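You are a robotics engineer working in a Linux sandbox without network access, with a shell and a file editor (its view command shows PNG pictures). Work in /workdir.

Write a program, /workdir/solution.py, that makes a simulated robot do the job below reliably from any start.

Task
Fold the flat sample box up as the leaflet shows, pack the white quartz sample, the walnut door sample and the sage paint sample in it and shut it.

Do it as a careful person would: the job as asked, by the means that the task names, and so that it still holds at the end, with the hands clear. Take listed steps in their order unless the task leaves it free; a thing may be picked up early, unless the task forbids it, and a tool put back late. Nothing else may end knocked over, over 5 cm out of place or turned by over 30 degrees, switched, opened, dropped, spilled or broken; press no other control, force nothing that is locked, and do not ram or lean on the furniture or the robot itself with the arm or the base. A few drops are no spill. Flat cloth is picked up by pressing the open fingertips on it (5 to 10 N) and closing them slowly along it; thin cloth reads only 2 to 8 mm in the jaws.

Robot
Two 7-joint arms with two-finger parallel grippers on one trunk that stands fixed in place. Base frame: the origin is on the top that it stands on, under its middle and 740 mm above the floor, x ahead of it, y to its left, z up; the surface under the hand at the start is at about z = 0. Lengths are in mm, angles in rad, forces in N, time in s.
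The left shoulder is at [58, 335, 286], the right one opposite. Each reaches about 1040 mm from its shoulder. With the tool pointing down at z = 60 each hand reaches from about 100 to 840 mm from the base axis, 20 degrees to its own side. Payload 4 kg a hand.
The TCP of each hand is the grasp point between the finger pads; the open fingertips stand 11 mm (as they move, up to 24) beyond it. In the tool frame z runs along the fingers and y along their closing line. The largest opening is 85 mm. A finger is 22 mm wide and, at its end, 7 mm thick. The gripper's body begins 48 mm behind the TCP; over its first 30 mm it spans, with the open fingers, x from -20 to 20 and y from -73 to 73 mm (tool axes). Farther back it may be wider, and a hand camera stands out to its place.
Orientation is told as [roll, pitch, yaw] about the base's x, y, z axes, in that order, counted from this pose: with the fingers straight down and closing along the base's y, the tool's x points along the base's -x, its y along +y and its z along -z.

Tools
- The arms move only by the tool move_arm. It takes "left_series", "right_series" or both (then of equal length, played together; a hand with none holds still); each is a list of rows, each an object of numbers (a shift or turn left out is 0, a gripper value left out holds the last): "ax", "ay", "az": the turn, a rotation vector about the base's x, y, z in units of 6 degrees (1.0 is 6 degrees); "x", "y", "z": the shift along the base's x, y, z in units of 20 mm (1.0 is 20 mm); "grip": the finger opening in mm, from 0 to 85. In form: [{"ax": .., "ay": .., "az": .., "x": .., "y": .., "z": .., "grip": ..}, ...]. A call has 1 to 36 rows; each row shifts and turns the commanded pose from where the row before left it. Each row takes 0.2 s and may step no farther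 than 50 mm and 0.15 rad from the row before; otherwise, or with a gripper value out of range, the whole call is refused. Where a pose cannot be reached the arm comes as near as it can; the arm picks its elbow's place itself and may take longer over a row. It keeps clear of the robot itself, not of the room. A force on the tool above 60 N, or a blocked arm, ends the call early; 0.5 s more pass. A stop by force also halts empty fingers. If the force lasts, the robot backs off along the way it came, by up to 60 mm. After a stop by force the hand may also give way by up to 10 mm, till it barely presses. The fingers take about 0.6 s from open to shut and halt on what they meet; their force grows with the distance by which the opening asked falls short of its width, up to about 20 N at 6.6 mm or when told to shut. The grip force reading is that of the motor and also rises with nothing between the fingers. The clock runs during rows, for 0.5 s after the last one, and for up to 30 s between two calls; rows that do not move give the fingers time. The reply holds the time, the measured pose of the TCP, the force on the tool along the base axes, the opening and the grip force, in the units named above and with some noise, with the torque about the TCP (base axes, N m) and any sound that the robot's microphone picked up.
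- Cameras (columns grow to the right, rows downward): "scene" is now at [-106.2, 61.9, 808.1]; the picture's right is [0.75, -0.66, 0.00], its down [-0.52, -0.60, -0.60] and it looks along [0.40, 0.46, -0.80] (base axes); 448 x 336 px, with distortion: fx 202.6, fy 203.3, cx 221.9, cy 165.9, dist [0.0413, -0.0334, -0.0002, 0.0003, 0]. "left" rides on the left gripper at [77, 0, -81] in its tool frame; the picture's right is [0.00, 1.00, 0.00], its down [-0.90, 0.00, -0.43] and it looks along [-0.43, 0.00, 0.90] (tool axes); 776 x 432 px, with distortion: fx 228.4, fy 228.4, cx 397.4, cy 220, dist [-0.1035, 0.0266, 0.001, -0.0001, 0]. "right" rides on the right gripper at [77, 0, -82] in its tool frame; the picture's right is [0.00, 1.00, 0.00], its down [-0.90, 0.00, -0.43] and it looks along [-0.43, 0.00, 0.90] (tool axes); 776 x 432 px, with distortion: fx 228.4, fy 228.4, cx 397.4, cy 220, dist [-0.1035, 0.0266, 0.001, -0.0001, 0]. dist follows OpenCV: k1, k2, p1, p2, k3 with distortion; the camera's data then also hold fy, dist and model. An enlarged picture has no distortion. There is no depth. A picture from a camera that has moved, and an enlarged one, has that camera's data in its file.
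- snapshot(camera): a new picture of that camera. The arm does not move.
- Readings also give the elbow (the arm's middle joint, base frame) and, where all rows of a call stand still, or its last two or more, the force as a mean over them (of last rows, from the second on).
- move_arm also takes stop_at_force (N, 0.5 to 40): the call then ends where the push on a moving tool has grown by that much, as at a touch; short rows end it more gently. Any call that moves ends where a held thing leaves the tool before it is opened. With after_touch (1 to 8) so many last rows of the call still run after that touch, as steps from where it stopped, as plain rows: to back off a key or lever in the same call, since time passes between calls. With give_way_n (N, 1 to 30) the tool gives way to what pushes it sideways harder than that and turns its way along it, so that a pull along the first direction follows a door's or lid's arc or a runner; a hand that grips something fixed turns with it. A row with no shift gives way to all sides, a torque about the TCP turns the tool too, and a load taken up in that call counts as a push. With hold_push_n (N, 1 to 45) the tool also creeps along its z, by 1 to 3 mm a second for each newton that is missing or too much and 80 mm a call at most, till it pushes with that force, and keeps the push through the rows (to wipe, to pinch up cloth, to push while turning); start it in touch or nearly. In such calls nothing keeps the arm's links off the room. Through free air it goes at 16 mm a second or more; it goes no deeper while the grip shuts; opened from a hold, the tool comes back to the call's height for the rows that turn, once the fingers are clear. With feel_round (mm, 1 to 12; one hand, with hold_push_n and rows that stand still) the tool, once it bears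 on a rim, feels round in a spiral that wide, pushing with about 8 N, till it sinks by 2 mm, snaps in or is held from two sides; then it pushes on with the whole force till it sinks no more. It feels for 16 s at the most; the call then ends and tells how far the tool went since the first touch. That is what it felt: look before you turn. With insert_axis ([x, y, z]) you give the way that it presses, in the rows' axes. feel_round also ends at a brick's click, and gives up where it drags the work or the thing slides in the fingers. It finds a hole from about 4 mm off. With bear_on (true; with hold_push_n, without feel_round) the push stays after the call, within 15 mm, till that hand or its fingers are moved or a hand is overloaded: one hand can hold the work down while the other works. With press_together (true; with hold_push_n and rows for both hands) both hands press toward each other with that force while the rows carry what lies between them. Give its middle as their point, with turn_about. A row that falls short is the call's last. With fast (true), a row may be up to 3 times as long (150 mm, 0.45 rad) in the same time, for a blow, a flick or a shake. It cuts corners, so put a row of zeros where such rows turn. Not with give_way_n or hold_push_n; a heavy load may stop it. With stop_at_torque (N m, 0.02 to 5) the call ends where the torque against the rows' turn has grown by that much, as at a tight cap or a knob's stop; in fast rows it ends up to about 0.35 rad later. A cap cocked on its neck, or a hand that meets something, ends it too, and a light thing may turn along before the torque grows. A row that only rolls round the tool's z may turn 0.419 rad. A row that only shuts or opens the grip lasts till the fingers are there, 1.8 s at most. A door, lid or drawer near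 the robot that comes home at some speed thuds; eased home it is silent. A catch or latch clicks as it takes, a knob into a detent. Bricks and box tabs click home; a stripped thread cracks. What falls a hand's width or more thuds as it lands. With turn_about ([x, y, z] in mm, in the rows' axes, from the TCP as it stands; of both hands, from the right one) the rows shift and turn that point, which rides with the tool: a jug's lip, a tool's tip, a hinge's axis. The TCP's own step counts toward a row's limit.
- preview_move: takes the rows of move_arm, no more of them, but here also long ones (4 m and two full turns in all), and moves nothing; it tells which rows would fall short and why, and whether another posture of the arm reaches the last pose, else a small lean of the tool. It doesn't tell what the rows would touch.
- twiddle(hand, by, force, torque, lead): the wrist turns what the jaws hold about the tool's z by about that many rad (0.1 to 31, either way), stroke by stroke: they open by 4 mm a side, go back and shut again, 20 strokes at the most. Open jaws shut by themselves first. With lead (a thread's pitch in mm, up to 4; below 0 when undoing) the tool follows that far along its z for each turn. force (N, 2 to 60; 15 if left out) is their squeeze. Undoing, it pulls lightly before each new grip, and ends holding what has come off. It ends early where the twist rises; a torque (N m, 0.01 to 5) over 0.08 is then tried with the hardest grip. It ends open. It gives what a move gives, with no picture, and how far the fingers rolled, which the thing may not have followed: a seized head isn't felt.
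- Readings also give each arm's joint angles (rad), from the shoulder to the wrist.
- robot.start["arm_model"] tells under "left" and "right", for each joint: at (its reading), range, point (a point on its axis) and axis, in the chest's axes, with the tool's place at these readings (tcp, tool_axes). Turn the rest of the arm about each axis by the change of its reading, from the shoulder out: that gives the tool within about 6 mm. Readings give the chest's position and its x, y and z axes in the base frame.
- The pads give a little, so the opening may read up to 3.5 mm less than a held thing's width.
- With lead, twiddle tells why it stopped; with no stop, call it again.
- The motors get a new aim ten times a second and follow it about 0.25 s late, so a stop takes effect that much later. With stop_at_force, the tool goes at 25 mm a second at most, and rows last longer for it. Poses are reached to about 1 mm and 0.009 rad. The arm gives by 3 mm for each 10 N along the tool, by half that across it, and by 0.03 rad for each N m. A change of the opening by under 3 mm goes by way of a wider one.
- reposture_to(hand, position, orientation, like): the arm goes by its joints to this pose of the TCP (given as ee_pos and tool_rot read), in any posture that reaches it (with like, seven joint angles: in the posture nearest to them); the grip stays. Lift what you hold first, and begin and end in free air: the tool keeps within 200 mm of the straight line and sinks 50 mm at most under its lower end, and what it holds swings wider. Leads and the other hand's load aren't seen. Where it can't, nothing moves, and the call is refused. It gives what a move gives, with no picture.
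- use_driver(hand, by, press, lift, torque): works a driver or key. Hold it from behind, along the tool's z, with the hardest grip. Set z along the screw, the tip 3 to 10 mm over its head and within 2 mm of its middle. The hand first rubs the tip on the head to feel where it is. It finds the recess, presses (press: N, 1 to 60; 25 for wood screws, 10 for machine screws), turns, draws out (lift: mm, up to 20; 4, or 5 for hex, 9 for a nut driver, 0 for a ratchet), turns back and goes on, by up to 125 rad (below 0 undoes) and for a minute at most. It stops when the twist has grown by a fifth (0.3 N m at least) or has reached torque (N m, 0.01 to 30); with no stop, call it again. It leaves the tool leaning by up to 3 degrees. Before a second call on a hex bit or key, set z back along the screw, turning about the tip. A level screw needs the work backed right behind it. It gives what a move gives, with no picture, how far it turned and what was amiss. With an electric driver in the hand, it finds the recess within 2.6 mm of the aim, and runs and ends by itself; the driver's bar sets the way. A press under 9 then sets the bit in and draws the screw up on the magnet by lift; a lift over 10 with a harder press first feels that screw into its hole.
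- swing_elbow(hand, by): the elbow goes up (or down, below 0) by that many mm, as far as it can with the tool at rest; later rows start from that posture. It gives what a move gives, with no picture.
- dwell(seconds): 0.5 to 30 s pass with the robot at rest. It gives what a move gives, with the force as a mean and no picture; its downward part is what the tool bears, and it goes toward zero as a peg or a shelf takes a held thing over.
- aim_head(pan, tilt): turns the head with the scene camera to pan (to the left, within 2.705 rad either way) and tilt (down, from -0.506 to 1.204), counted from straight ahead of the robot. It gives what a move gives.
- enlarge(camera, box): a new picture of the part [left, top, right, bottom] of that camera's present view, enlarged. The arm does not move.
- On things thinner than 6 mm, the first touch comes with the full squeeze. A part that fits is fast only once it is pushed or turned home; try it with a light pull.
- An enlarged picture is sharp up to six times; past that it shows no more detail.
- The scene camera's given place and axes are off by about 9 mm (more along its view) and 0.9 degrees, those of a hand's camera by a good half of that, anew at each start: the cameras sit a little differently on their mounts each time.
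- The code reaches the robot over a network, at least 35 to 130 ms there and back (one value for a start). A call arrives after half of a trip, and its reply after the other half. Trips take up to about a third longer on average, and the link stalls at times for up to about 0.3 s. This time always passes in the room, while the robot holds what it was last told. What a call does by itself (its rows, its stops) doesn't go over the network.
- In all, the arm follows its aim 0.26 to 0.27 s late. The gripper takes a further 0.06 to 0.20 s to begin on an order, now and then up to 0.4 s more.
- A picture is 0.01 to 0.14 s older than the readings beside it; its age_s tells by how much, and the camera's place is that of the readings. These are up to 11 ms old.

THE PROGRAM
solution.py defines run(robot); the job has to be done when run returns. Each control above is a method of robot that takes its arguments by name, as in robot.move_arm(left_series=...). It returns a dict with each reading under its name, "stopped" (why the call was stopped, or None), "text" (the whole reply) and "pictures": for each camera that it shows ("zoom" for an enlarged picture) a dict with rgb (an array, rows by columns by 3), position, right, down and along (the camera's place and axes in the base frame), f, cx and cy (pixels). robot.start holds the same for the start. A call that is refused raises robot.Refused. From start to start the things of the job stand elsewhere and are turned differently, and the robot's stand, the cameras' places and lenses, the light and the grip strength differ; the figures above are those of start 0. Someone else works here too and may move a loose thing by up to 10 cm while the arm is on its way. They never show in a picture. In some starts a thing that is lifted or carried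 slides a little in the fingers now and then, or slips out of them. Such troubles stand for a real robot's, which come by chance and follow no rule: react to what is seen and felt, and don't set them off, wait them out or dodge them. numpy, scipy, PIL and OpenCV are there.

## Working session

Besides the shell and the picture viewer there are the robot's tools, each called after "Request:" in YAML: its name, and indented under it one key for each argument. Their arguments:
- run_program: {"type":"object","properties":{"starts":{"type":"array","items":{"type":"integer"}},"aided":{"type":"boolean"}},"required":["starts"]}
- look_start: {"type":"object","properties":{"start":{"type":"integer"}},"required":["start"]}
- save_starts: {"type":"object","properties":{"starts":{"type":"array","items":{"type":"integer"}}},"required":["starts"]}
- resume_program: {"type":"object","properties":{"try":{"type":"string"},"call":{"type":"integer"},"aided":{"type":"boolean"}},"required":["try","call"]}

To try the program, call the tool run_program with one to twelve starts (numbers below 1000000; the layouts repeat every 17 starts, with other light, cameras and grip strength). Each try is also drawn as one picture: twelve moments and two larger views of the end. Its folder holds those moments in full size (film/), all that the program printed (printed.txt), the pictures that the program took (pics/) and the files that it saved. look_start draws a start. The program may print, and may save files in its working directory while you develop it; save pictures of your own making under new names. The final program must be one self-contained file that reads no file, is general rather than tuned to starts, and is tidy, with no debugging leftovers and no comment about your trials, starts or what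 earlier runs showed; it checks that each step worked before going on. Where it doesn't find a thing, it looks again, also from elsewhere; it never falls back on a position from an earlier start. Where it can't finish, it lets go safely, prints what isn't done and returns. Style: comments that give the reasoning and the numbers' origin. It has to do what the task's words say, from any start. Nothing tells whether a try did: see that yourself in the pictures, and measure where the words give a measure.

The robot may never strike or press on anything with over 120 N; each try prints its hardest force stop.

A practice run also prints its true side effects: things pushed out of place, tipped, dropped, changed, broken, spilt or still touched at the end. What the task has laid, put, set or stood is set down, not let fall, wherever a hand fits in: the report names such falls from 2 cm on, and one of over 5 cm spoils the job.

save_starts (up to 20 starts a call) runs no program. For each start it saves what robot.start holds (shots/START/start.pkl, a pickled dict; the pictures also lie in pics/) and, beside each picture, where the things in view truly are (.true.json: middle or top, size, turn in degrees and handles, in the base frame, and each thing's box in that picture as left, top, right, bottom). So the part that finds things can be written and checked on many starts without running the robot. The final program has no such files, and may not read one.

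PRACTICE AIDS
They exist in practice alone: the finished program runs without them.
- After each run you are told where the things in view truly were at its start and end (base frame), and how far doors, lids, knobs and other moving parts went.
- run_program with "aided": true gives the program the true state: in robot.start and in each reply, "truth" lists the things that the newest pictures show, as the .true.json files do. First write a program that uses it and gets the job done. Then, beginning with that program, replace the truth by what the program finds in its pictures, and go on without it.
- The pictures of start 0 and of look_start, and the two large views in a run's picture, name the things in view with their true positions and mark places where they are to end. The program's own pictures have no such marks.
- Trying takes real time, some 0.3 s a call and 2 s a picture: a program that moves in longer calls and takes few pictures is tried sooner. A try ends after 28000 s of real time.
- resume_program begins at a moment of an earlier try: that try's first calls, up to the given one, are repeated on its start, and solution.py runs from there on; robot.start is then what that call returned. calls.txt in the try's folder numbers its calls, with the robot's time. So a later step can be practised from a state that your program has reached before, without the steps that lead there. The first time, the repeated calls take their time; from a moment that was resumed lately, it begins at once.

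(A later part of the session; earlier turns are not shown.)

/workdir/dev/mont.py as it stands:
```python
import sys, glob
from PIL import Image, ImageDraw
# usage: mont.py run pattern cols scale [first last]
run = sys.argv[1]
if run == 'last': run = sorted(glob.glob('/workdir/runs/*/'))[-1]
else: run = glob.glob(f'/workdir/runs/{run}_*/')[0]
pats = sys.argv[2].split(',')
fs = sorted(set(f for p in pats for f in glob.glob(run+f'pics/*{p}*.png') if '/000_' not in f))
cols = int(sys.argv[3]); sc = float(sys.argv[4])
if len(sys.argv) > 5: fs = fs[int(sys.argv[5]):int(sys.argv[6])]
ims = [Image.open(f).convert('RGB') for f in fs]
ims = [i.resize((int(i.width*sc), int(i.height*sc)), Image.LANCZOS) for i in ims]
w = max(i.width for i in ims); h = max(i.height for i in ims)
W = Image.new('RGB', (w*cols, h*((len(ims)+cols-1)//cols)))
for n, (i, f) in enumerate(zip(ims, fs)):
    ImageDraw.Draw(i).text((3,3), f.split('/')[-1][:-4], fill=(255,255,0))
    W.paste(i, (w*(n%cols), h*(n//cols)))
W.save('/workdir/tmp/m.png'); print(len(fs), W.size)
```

View /workdir/tmp/m.png

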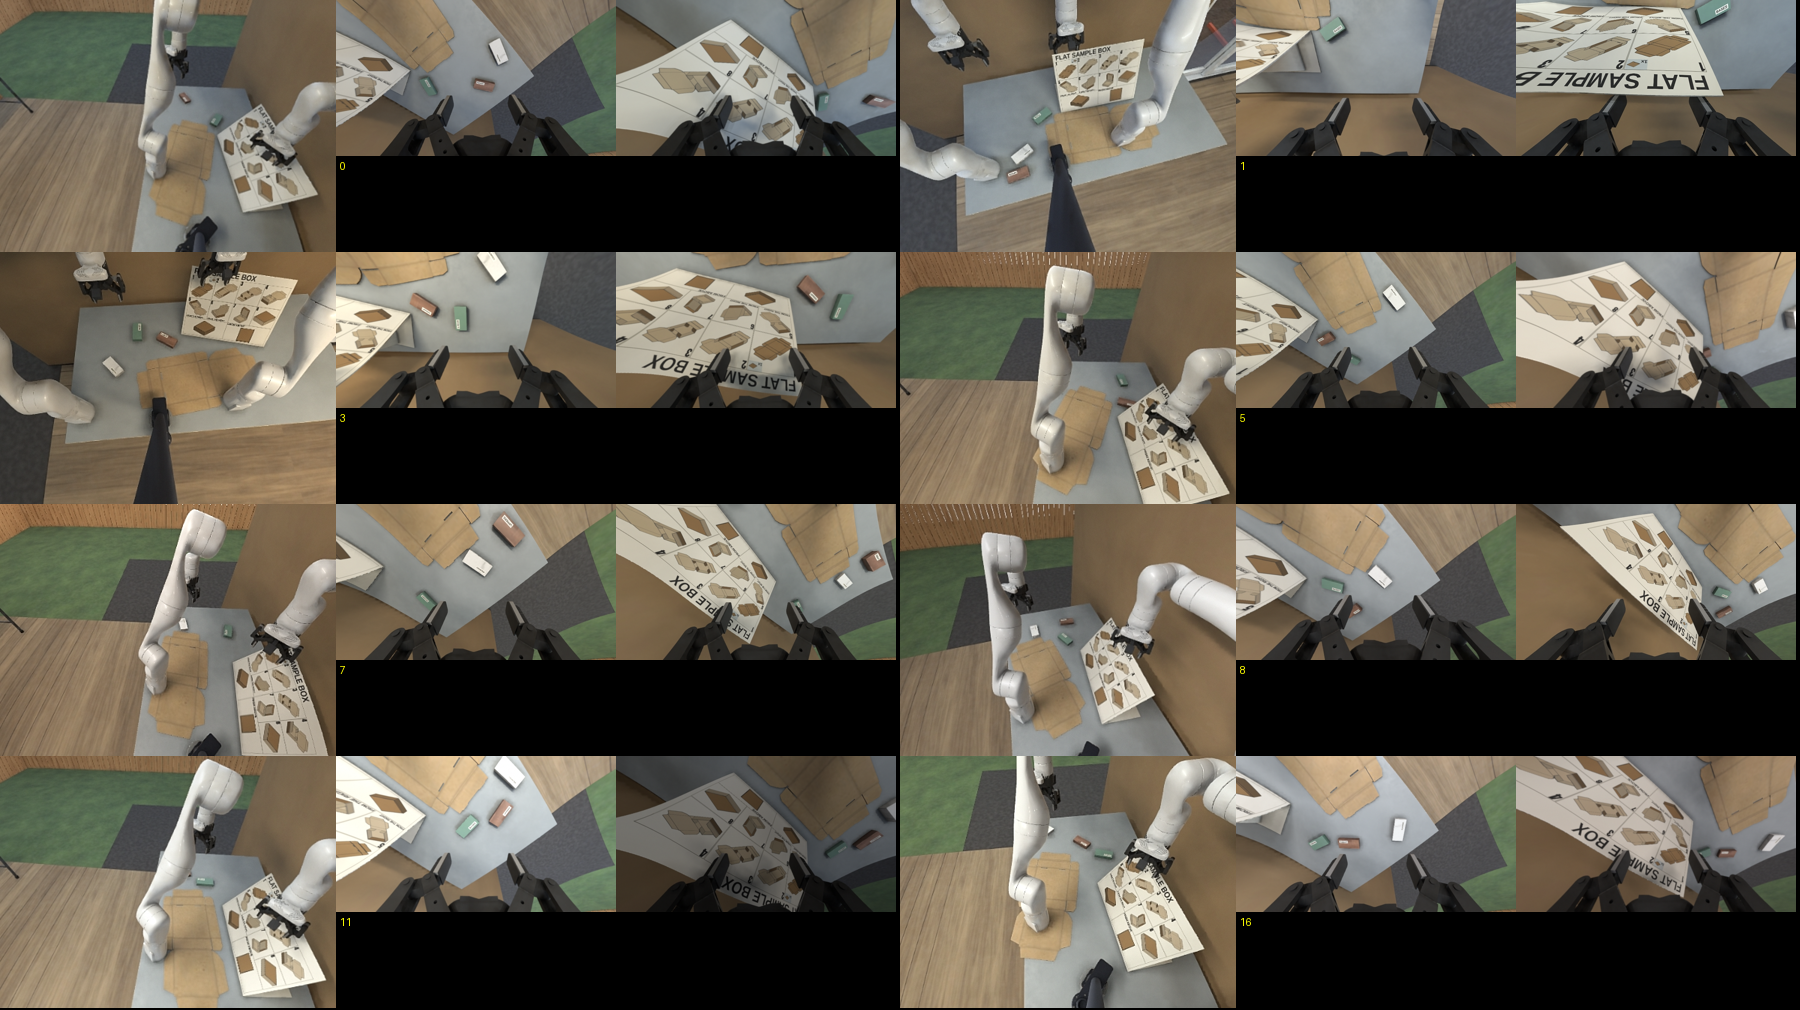

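```bash
cd /workdir && ls runs | tail -22 | tr '\n' ' '; for r in 044 045 046; do ls runs/${r}_*/pics/*.png | wc -l; done; python3 dev/mont.py 057 left,right 3 0.75 0 15
```

```text
038_start0 038_start9 039_start9 040_start9 041_start9 042_start9 043_start9 044_start9 045_start9 046_start9 047_start9 048_start9 049_start9 050_start9 051_start9 052_start9 053_start9 054_start9 055_start9 056_start9 057_start9 058_start9 17
33
4
15 (1746, 1620)
```

View /workdir/tmp/m.png

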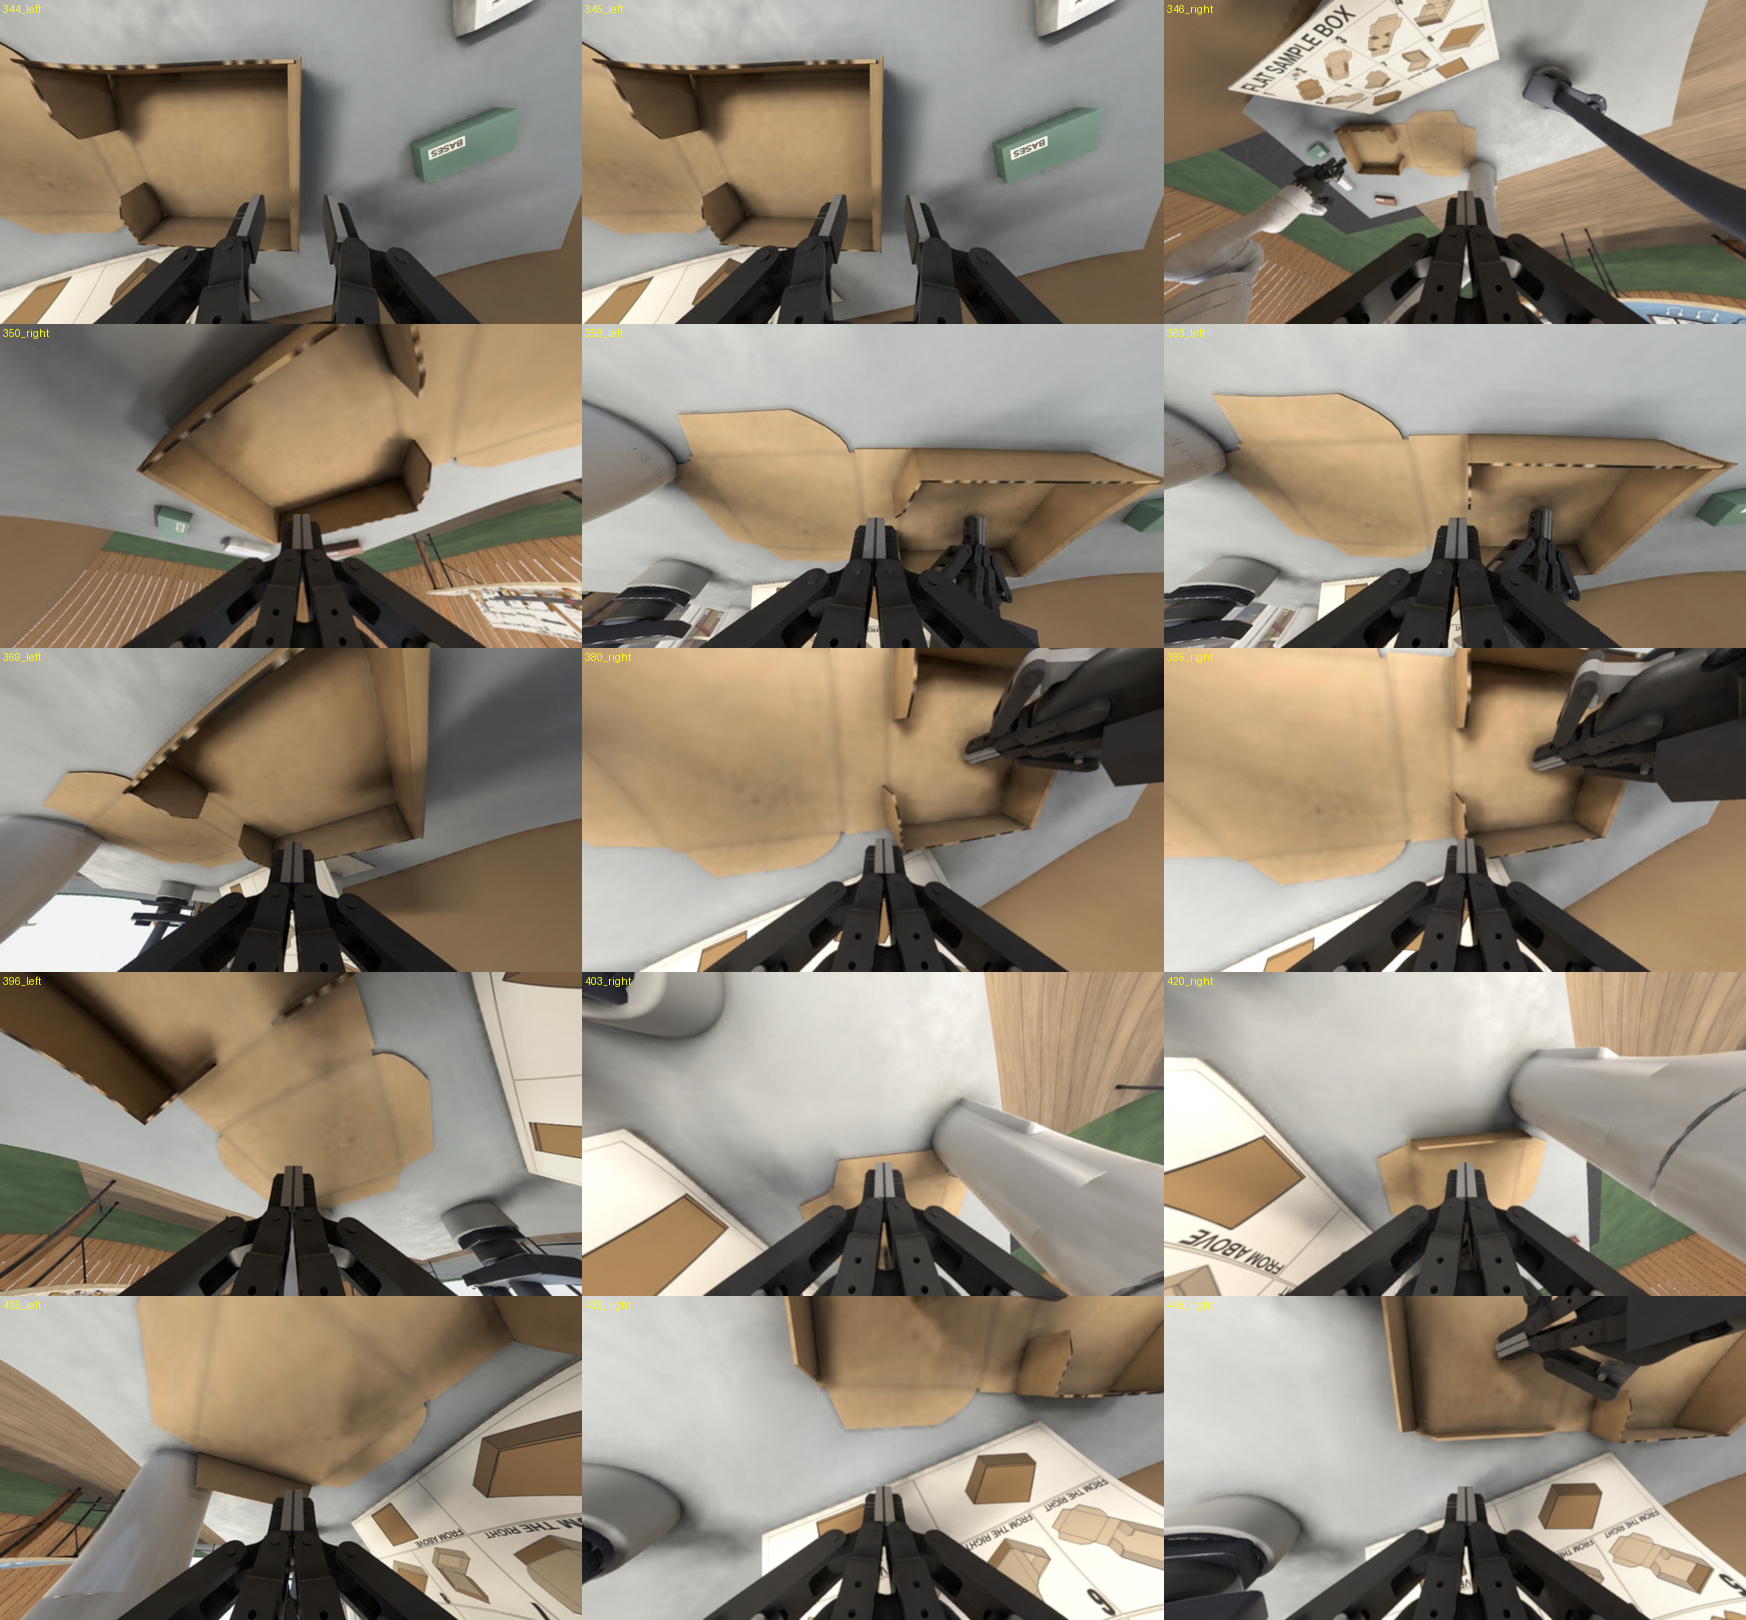

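Request:
save_starts:
  starts: [17,18,19,20,21,22,23,24,25,26,27,28,29,30,31,32,33,35,37,47]

```text
shots/17: start.pkl, pics/000_scene.true.json, pics/000_right.true.json, pics/000_left.true.json
shots/18: start.pkl, pics/000_scene.true.json, pics/000_right.true.json, pics/000_left.true.json
shots/19: start.pkl, pics/000_scene.true.json, pics/000_right.true.json, pics/000_left.true.json
shots/20: start.pkl, pics/000_scene.true.json, pics/000_right.true.json, pics/000_left.true.json
shots/21: start.pkl, pics/000_scene.true.json, pics/000_right.true.json, pics/000_left.true.json
shots/22: start.pkl, pics/000_scene.true.json, pics/000_right.true.json, pics/000_left.true.json
shots/23: start.pkl, pics/000_scene.true.json, pics/000_right.true.json, pics/000_left.true.json
shots/24: start.pkl, pics/000_scene.true.json, pics/000_right.true.json, pics/000_left.true.json
shots/25: start.pkl, pics/000_scene.true.json, pics/000_right.true.json, pics/000_left.true.json
shots/26: start.pkl, pics/000_scene.true.json, pics/000_right.true.json, pics/000_left.true.json
shots/27: start.pkl, pics/000_scene.true.json, pics/000_right.true.json, pics/000_left.true.json
start 28: the simulator could not run this start; take another
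start 29: the simulator could not run this start; take another
shots/30: start.pkl, pics/000_scene.true.json, pics/000_right.true.json, pics/000_left.true.json
shots/31: start.pkl, pics/000_scene.true.json, pics/000_right.true.json, pics/000_left.true.json
shots/32: start.pkl, pics/000_scene.true.json, pics/000_right.true.json, pics/000_left.true.json
shots/33: start.pkl, pics/000_scene.true.json, pics/000_right.true.json, pics/000_left.true.json
shots/35: start.pkl, pics/000_scene.true.json, pics/000_right.true.json, pics/000_left.true.json
shots/37: start.pkl, pics/000_scene.true.json, pics/000_right.true.json, pics/000_left.true.json
start 47: the simulator could not run this start; take another
```

```bash
cd /workdir; cat tmp/mock_b.txt; ls shots | sort -n | tr '\n' ' '
```

```text
3 crr34 (whr) (war) !!crease left side: there is no place to put the sage paint sample aside (sal) [197,-66,-288] [282,47,-346] crl535 eal559 ear599 str611 ear630 eal665 str690 crr720 (sal) [362,287,-286] ror825 se-855 crl903 crr942 crl988 lil1021 upl1062 !!pack white quartz sample: no hand can take it to the box [322,267,-294] !!pack white quartz sample: no hand can take it to the box [362,247,-287] !!pack white quartz sample: no hand can take it to the box calls 725 cpu 237
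7 (whl) crr55 [464,-57,-37] crl121 ear152 ear170 str176 eal207 eal222 stl228 crr259 ror297 se-324 (sal) [648,155,-37] crl399 crl434 crr463 lir503 upl577 (whl) pa-596 (wal) pa-627 !!pack sage paint sample: no hand can take it to the box [620,127,-30] (sal) pa-686 sh-717 calls 396 cpu 66
1 (sal) crr69 !!crease left side: there is no place to put the white quartz sample aside !!crease left side: there is no place to put the white quartz sample aside !!crease left side: there is no place to put the white quartz sample aside calls 890 cpu 378
10 crr41 (whl) [539,-67,-18] crl127 ear166 ear186 str197 ear217 eal261 stl299 crr340 ror362 se-396 !!crease lid flap: the left hand was stopped: out of reach (mock) !!crease lid flap: the left hand was stopped: out of reach (mock) [-212,-127,57] !!crease lid flap: the right arm finds no route calls 250 cpu 77
11 crr42 (whl) (sal) [283,-181,-3] !!crease left side: no hand can take the box by a wall !!crease left side: no hand can take the box by a wall !!crease left side: no hand can take the box by a wall calls 63 cpu 71
5 crr40 crl87 ear135 ear151 str158 ear178 eal219 stl238 crr280 ror328 se-348 !!crease lid flap: the left hand was stopped: out of reach (mock) !!crease lid flap: the left hand was stopped: out of reach (mock) [-220,-164,63] [-312,-153,90] !!crease lid flap: the right arm finds no route calls 237 cpu 66
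4 crr39 crl81 !!ear right back ear: the right arm finds no place to wait in (whl) [493,-73,-135] ear161 ear180 str186 eal231 ear267 str300 crr330 rol377 se-402 (wal) [606,40,-15] crl485 crl523 crr564 lil604 upl658 (whl) pa-677 !!pack walnut door sample: no hand can take it to the box !!pack walnut door sample: the right arm finds no place to wait in !!pack walnut door sample: no hand can take it to the box calls 370 cpu 141
6 crr30 crl70 [42,-1,-8] [-31,-25,-18] [-348,-140,-122] ear187 eal249 stl264 eal292 ear361 str389 crl449 !!roll front wall: the arms cannot get at it [-263,-168,88] !!roll front wall: the right arm finds no route !!roll front wall: the right arm finds no route calls 259 cpu 120
2 (sal) crr41 (wal) [481,-27,-30] crl102 ear141 ear161 str171 ear191 eal230 stl248 crr280 ror322 se-350 [608,16,-8] crl395 crl435 crr480 lil522 upl566 (whl) pa-587 (wal) pa-606 (sal) pa-625 sh-662 calls 359 cpu 53
8 (whl) crr66 crl107 !!ear right back ear: there is no place to put the walnut door sample aside (sal) [481,-140,-110] ear580 ear600 str606 eal642 ear673 stl717 crl740 rol780 se-807 [311,-27,-170] crr867 crr909 crl939 lir972 upr1013 !!pack white quartz sample: no hand can take it to the box [509,30,-170] (whl) pa-1054 (wal) pa-1077 !!pack sage paint sample: no hand can take it to the box [551,44,-170] !!pack sage paint sample: no hand can take it to the box [523,16,-162] !!pack sage paint sample: no hand can take it to the box calls 689 cpu 187
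9 (sal) crr70 crl113 [533,21,-35] ear168 ear187 str198 ear218 eal267 stl276 crr319 [491,7,-12] ror384 se-403 crl440 [632,64,-27] crl499 crr534 lir576 upl635 (whl) pa-654 (wal) pa-672 (sal) pa-694 !!shut lid: the left hand was stopped: out of reach (mock) calls 381 cpu 58
0 crr41 [319,-179,-13] [276,-179,-9] !!crease left side: no hand can take the box by a wall !!crease left side: no hand can take the box by a wall !!crease left side: no hand can take the box by a wall calls 49 cpu 67
0 1 2 3 4 5 6 7 8 9 10 11 12 14 15 16 17 18 19 20 21 22 23 24 25 26 27 30 31 32 33 35 37 
```

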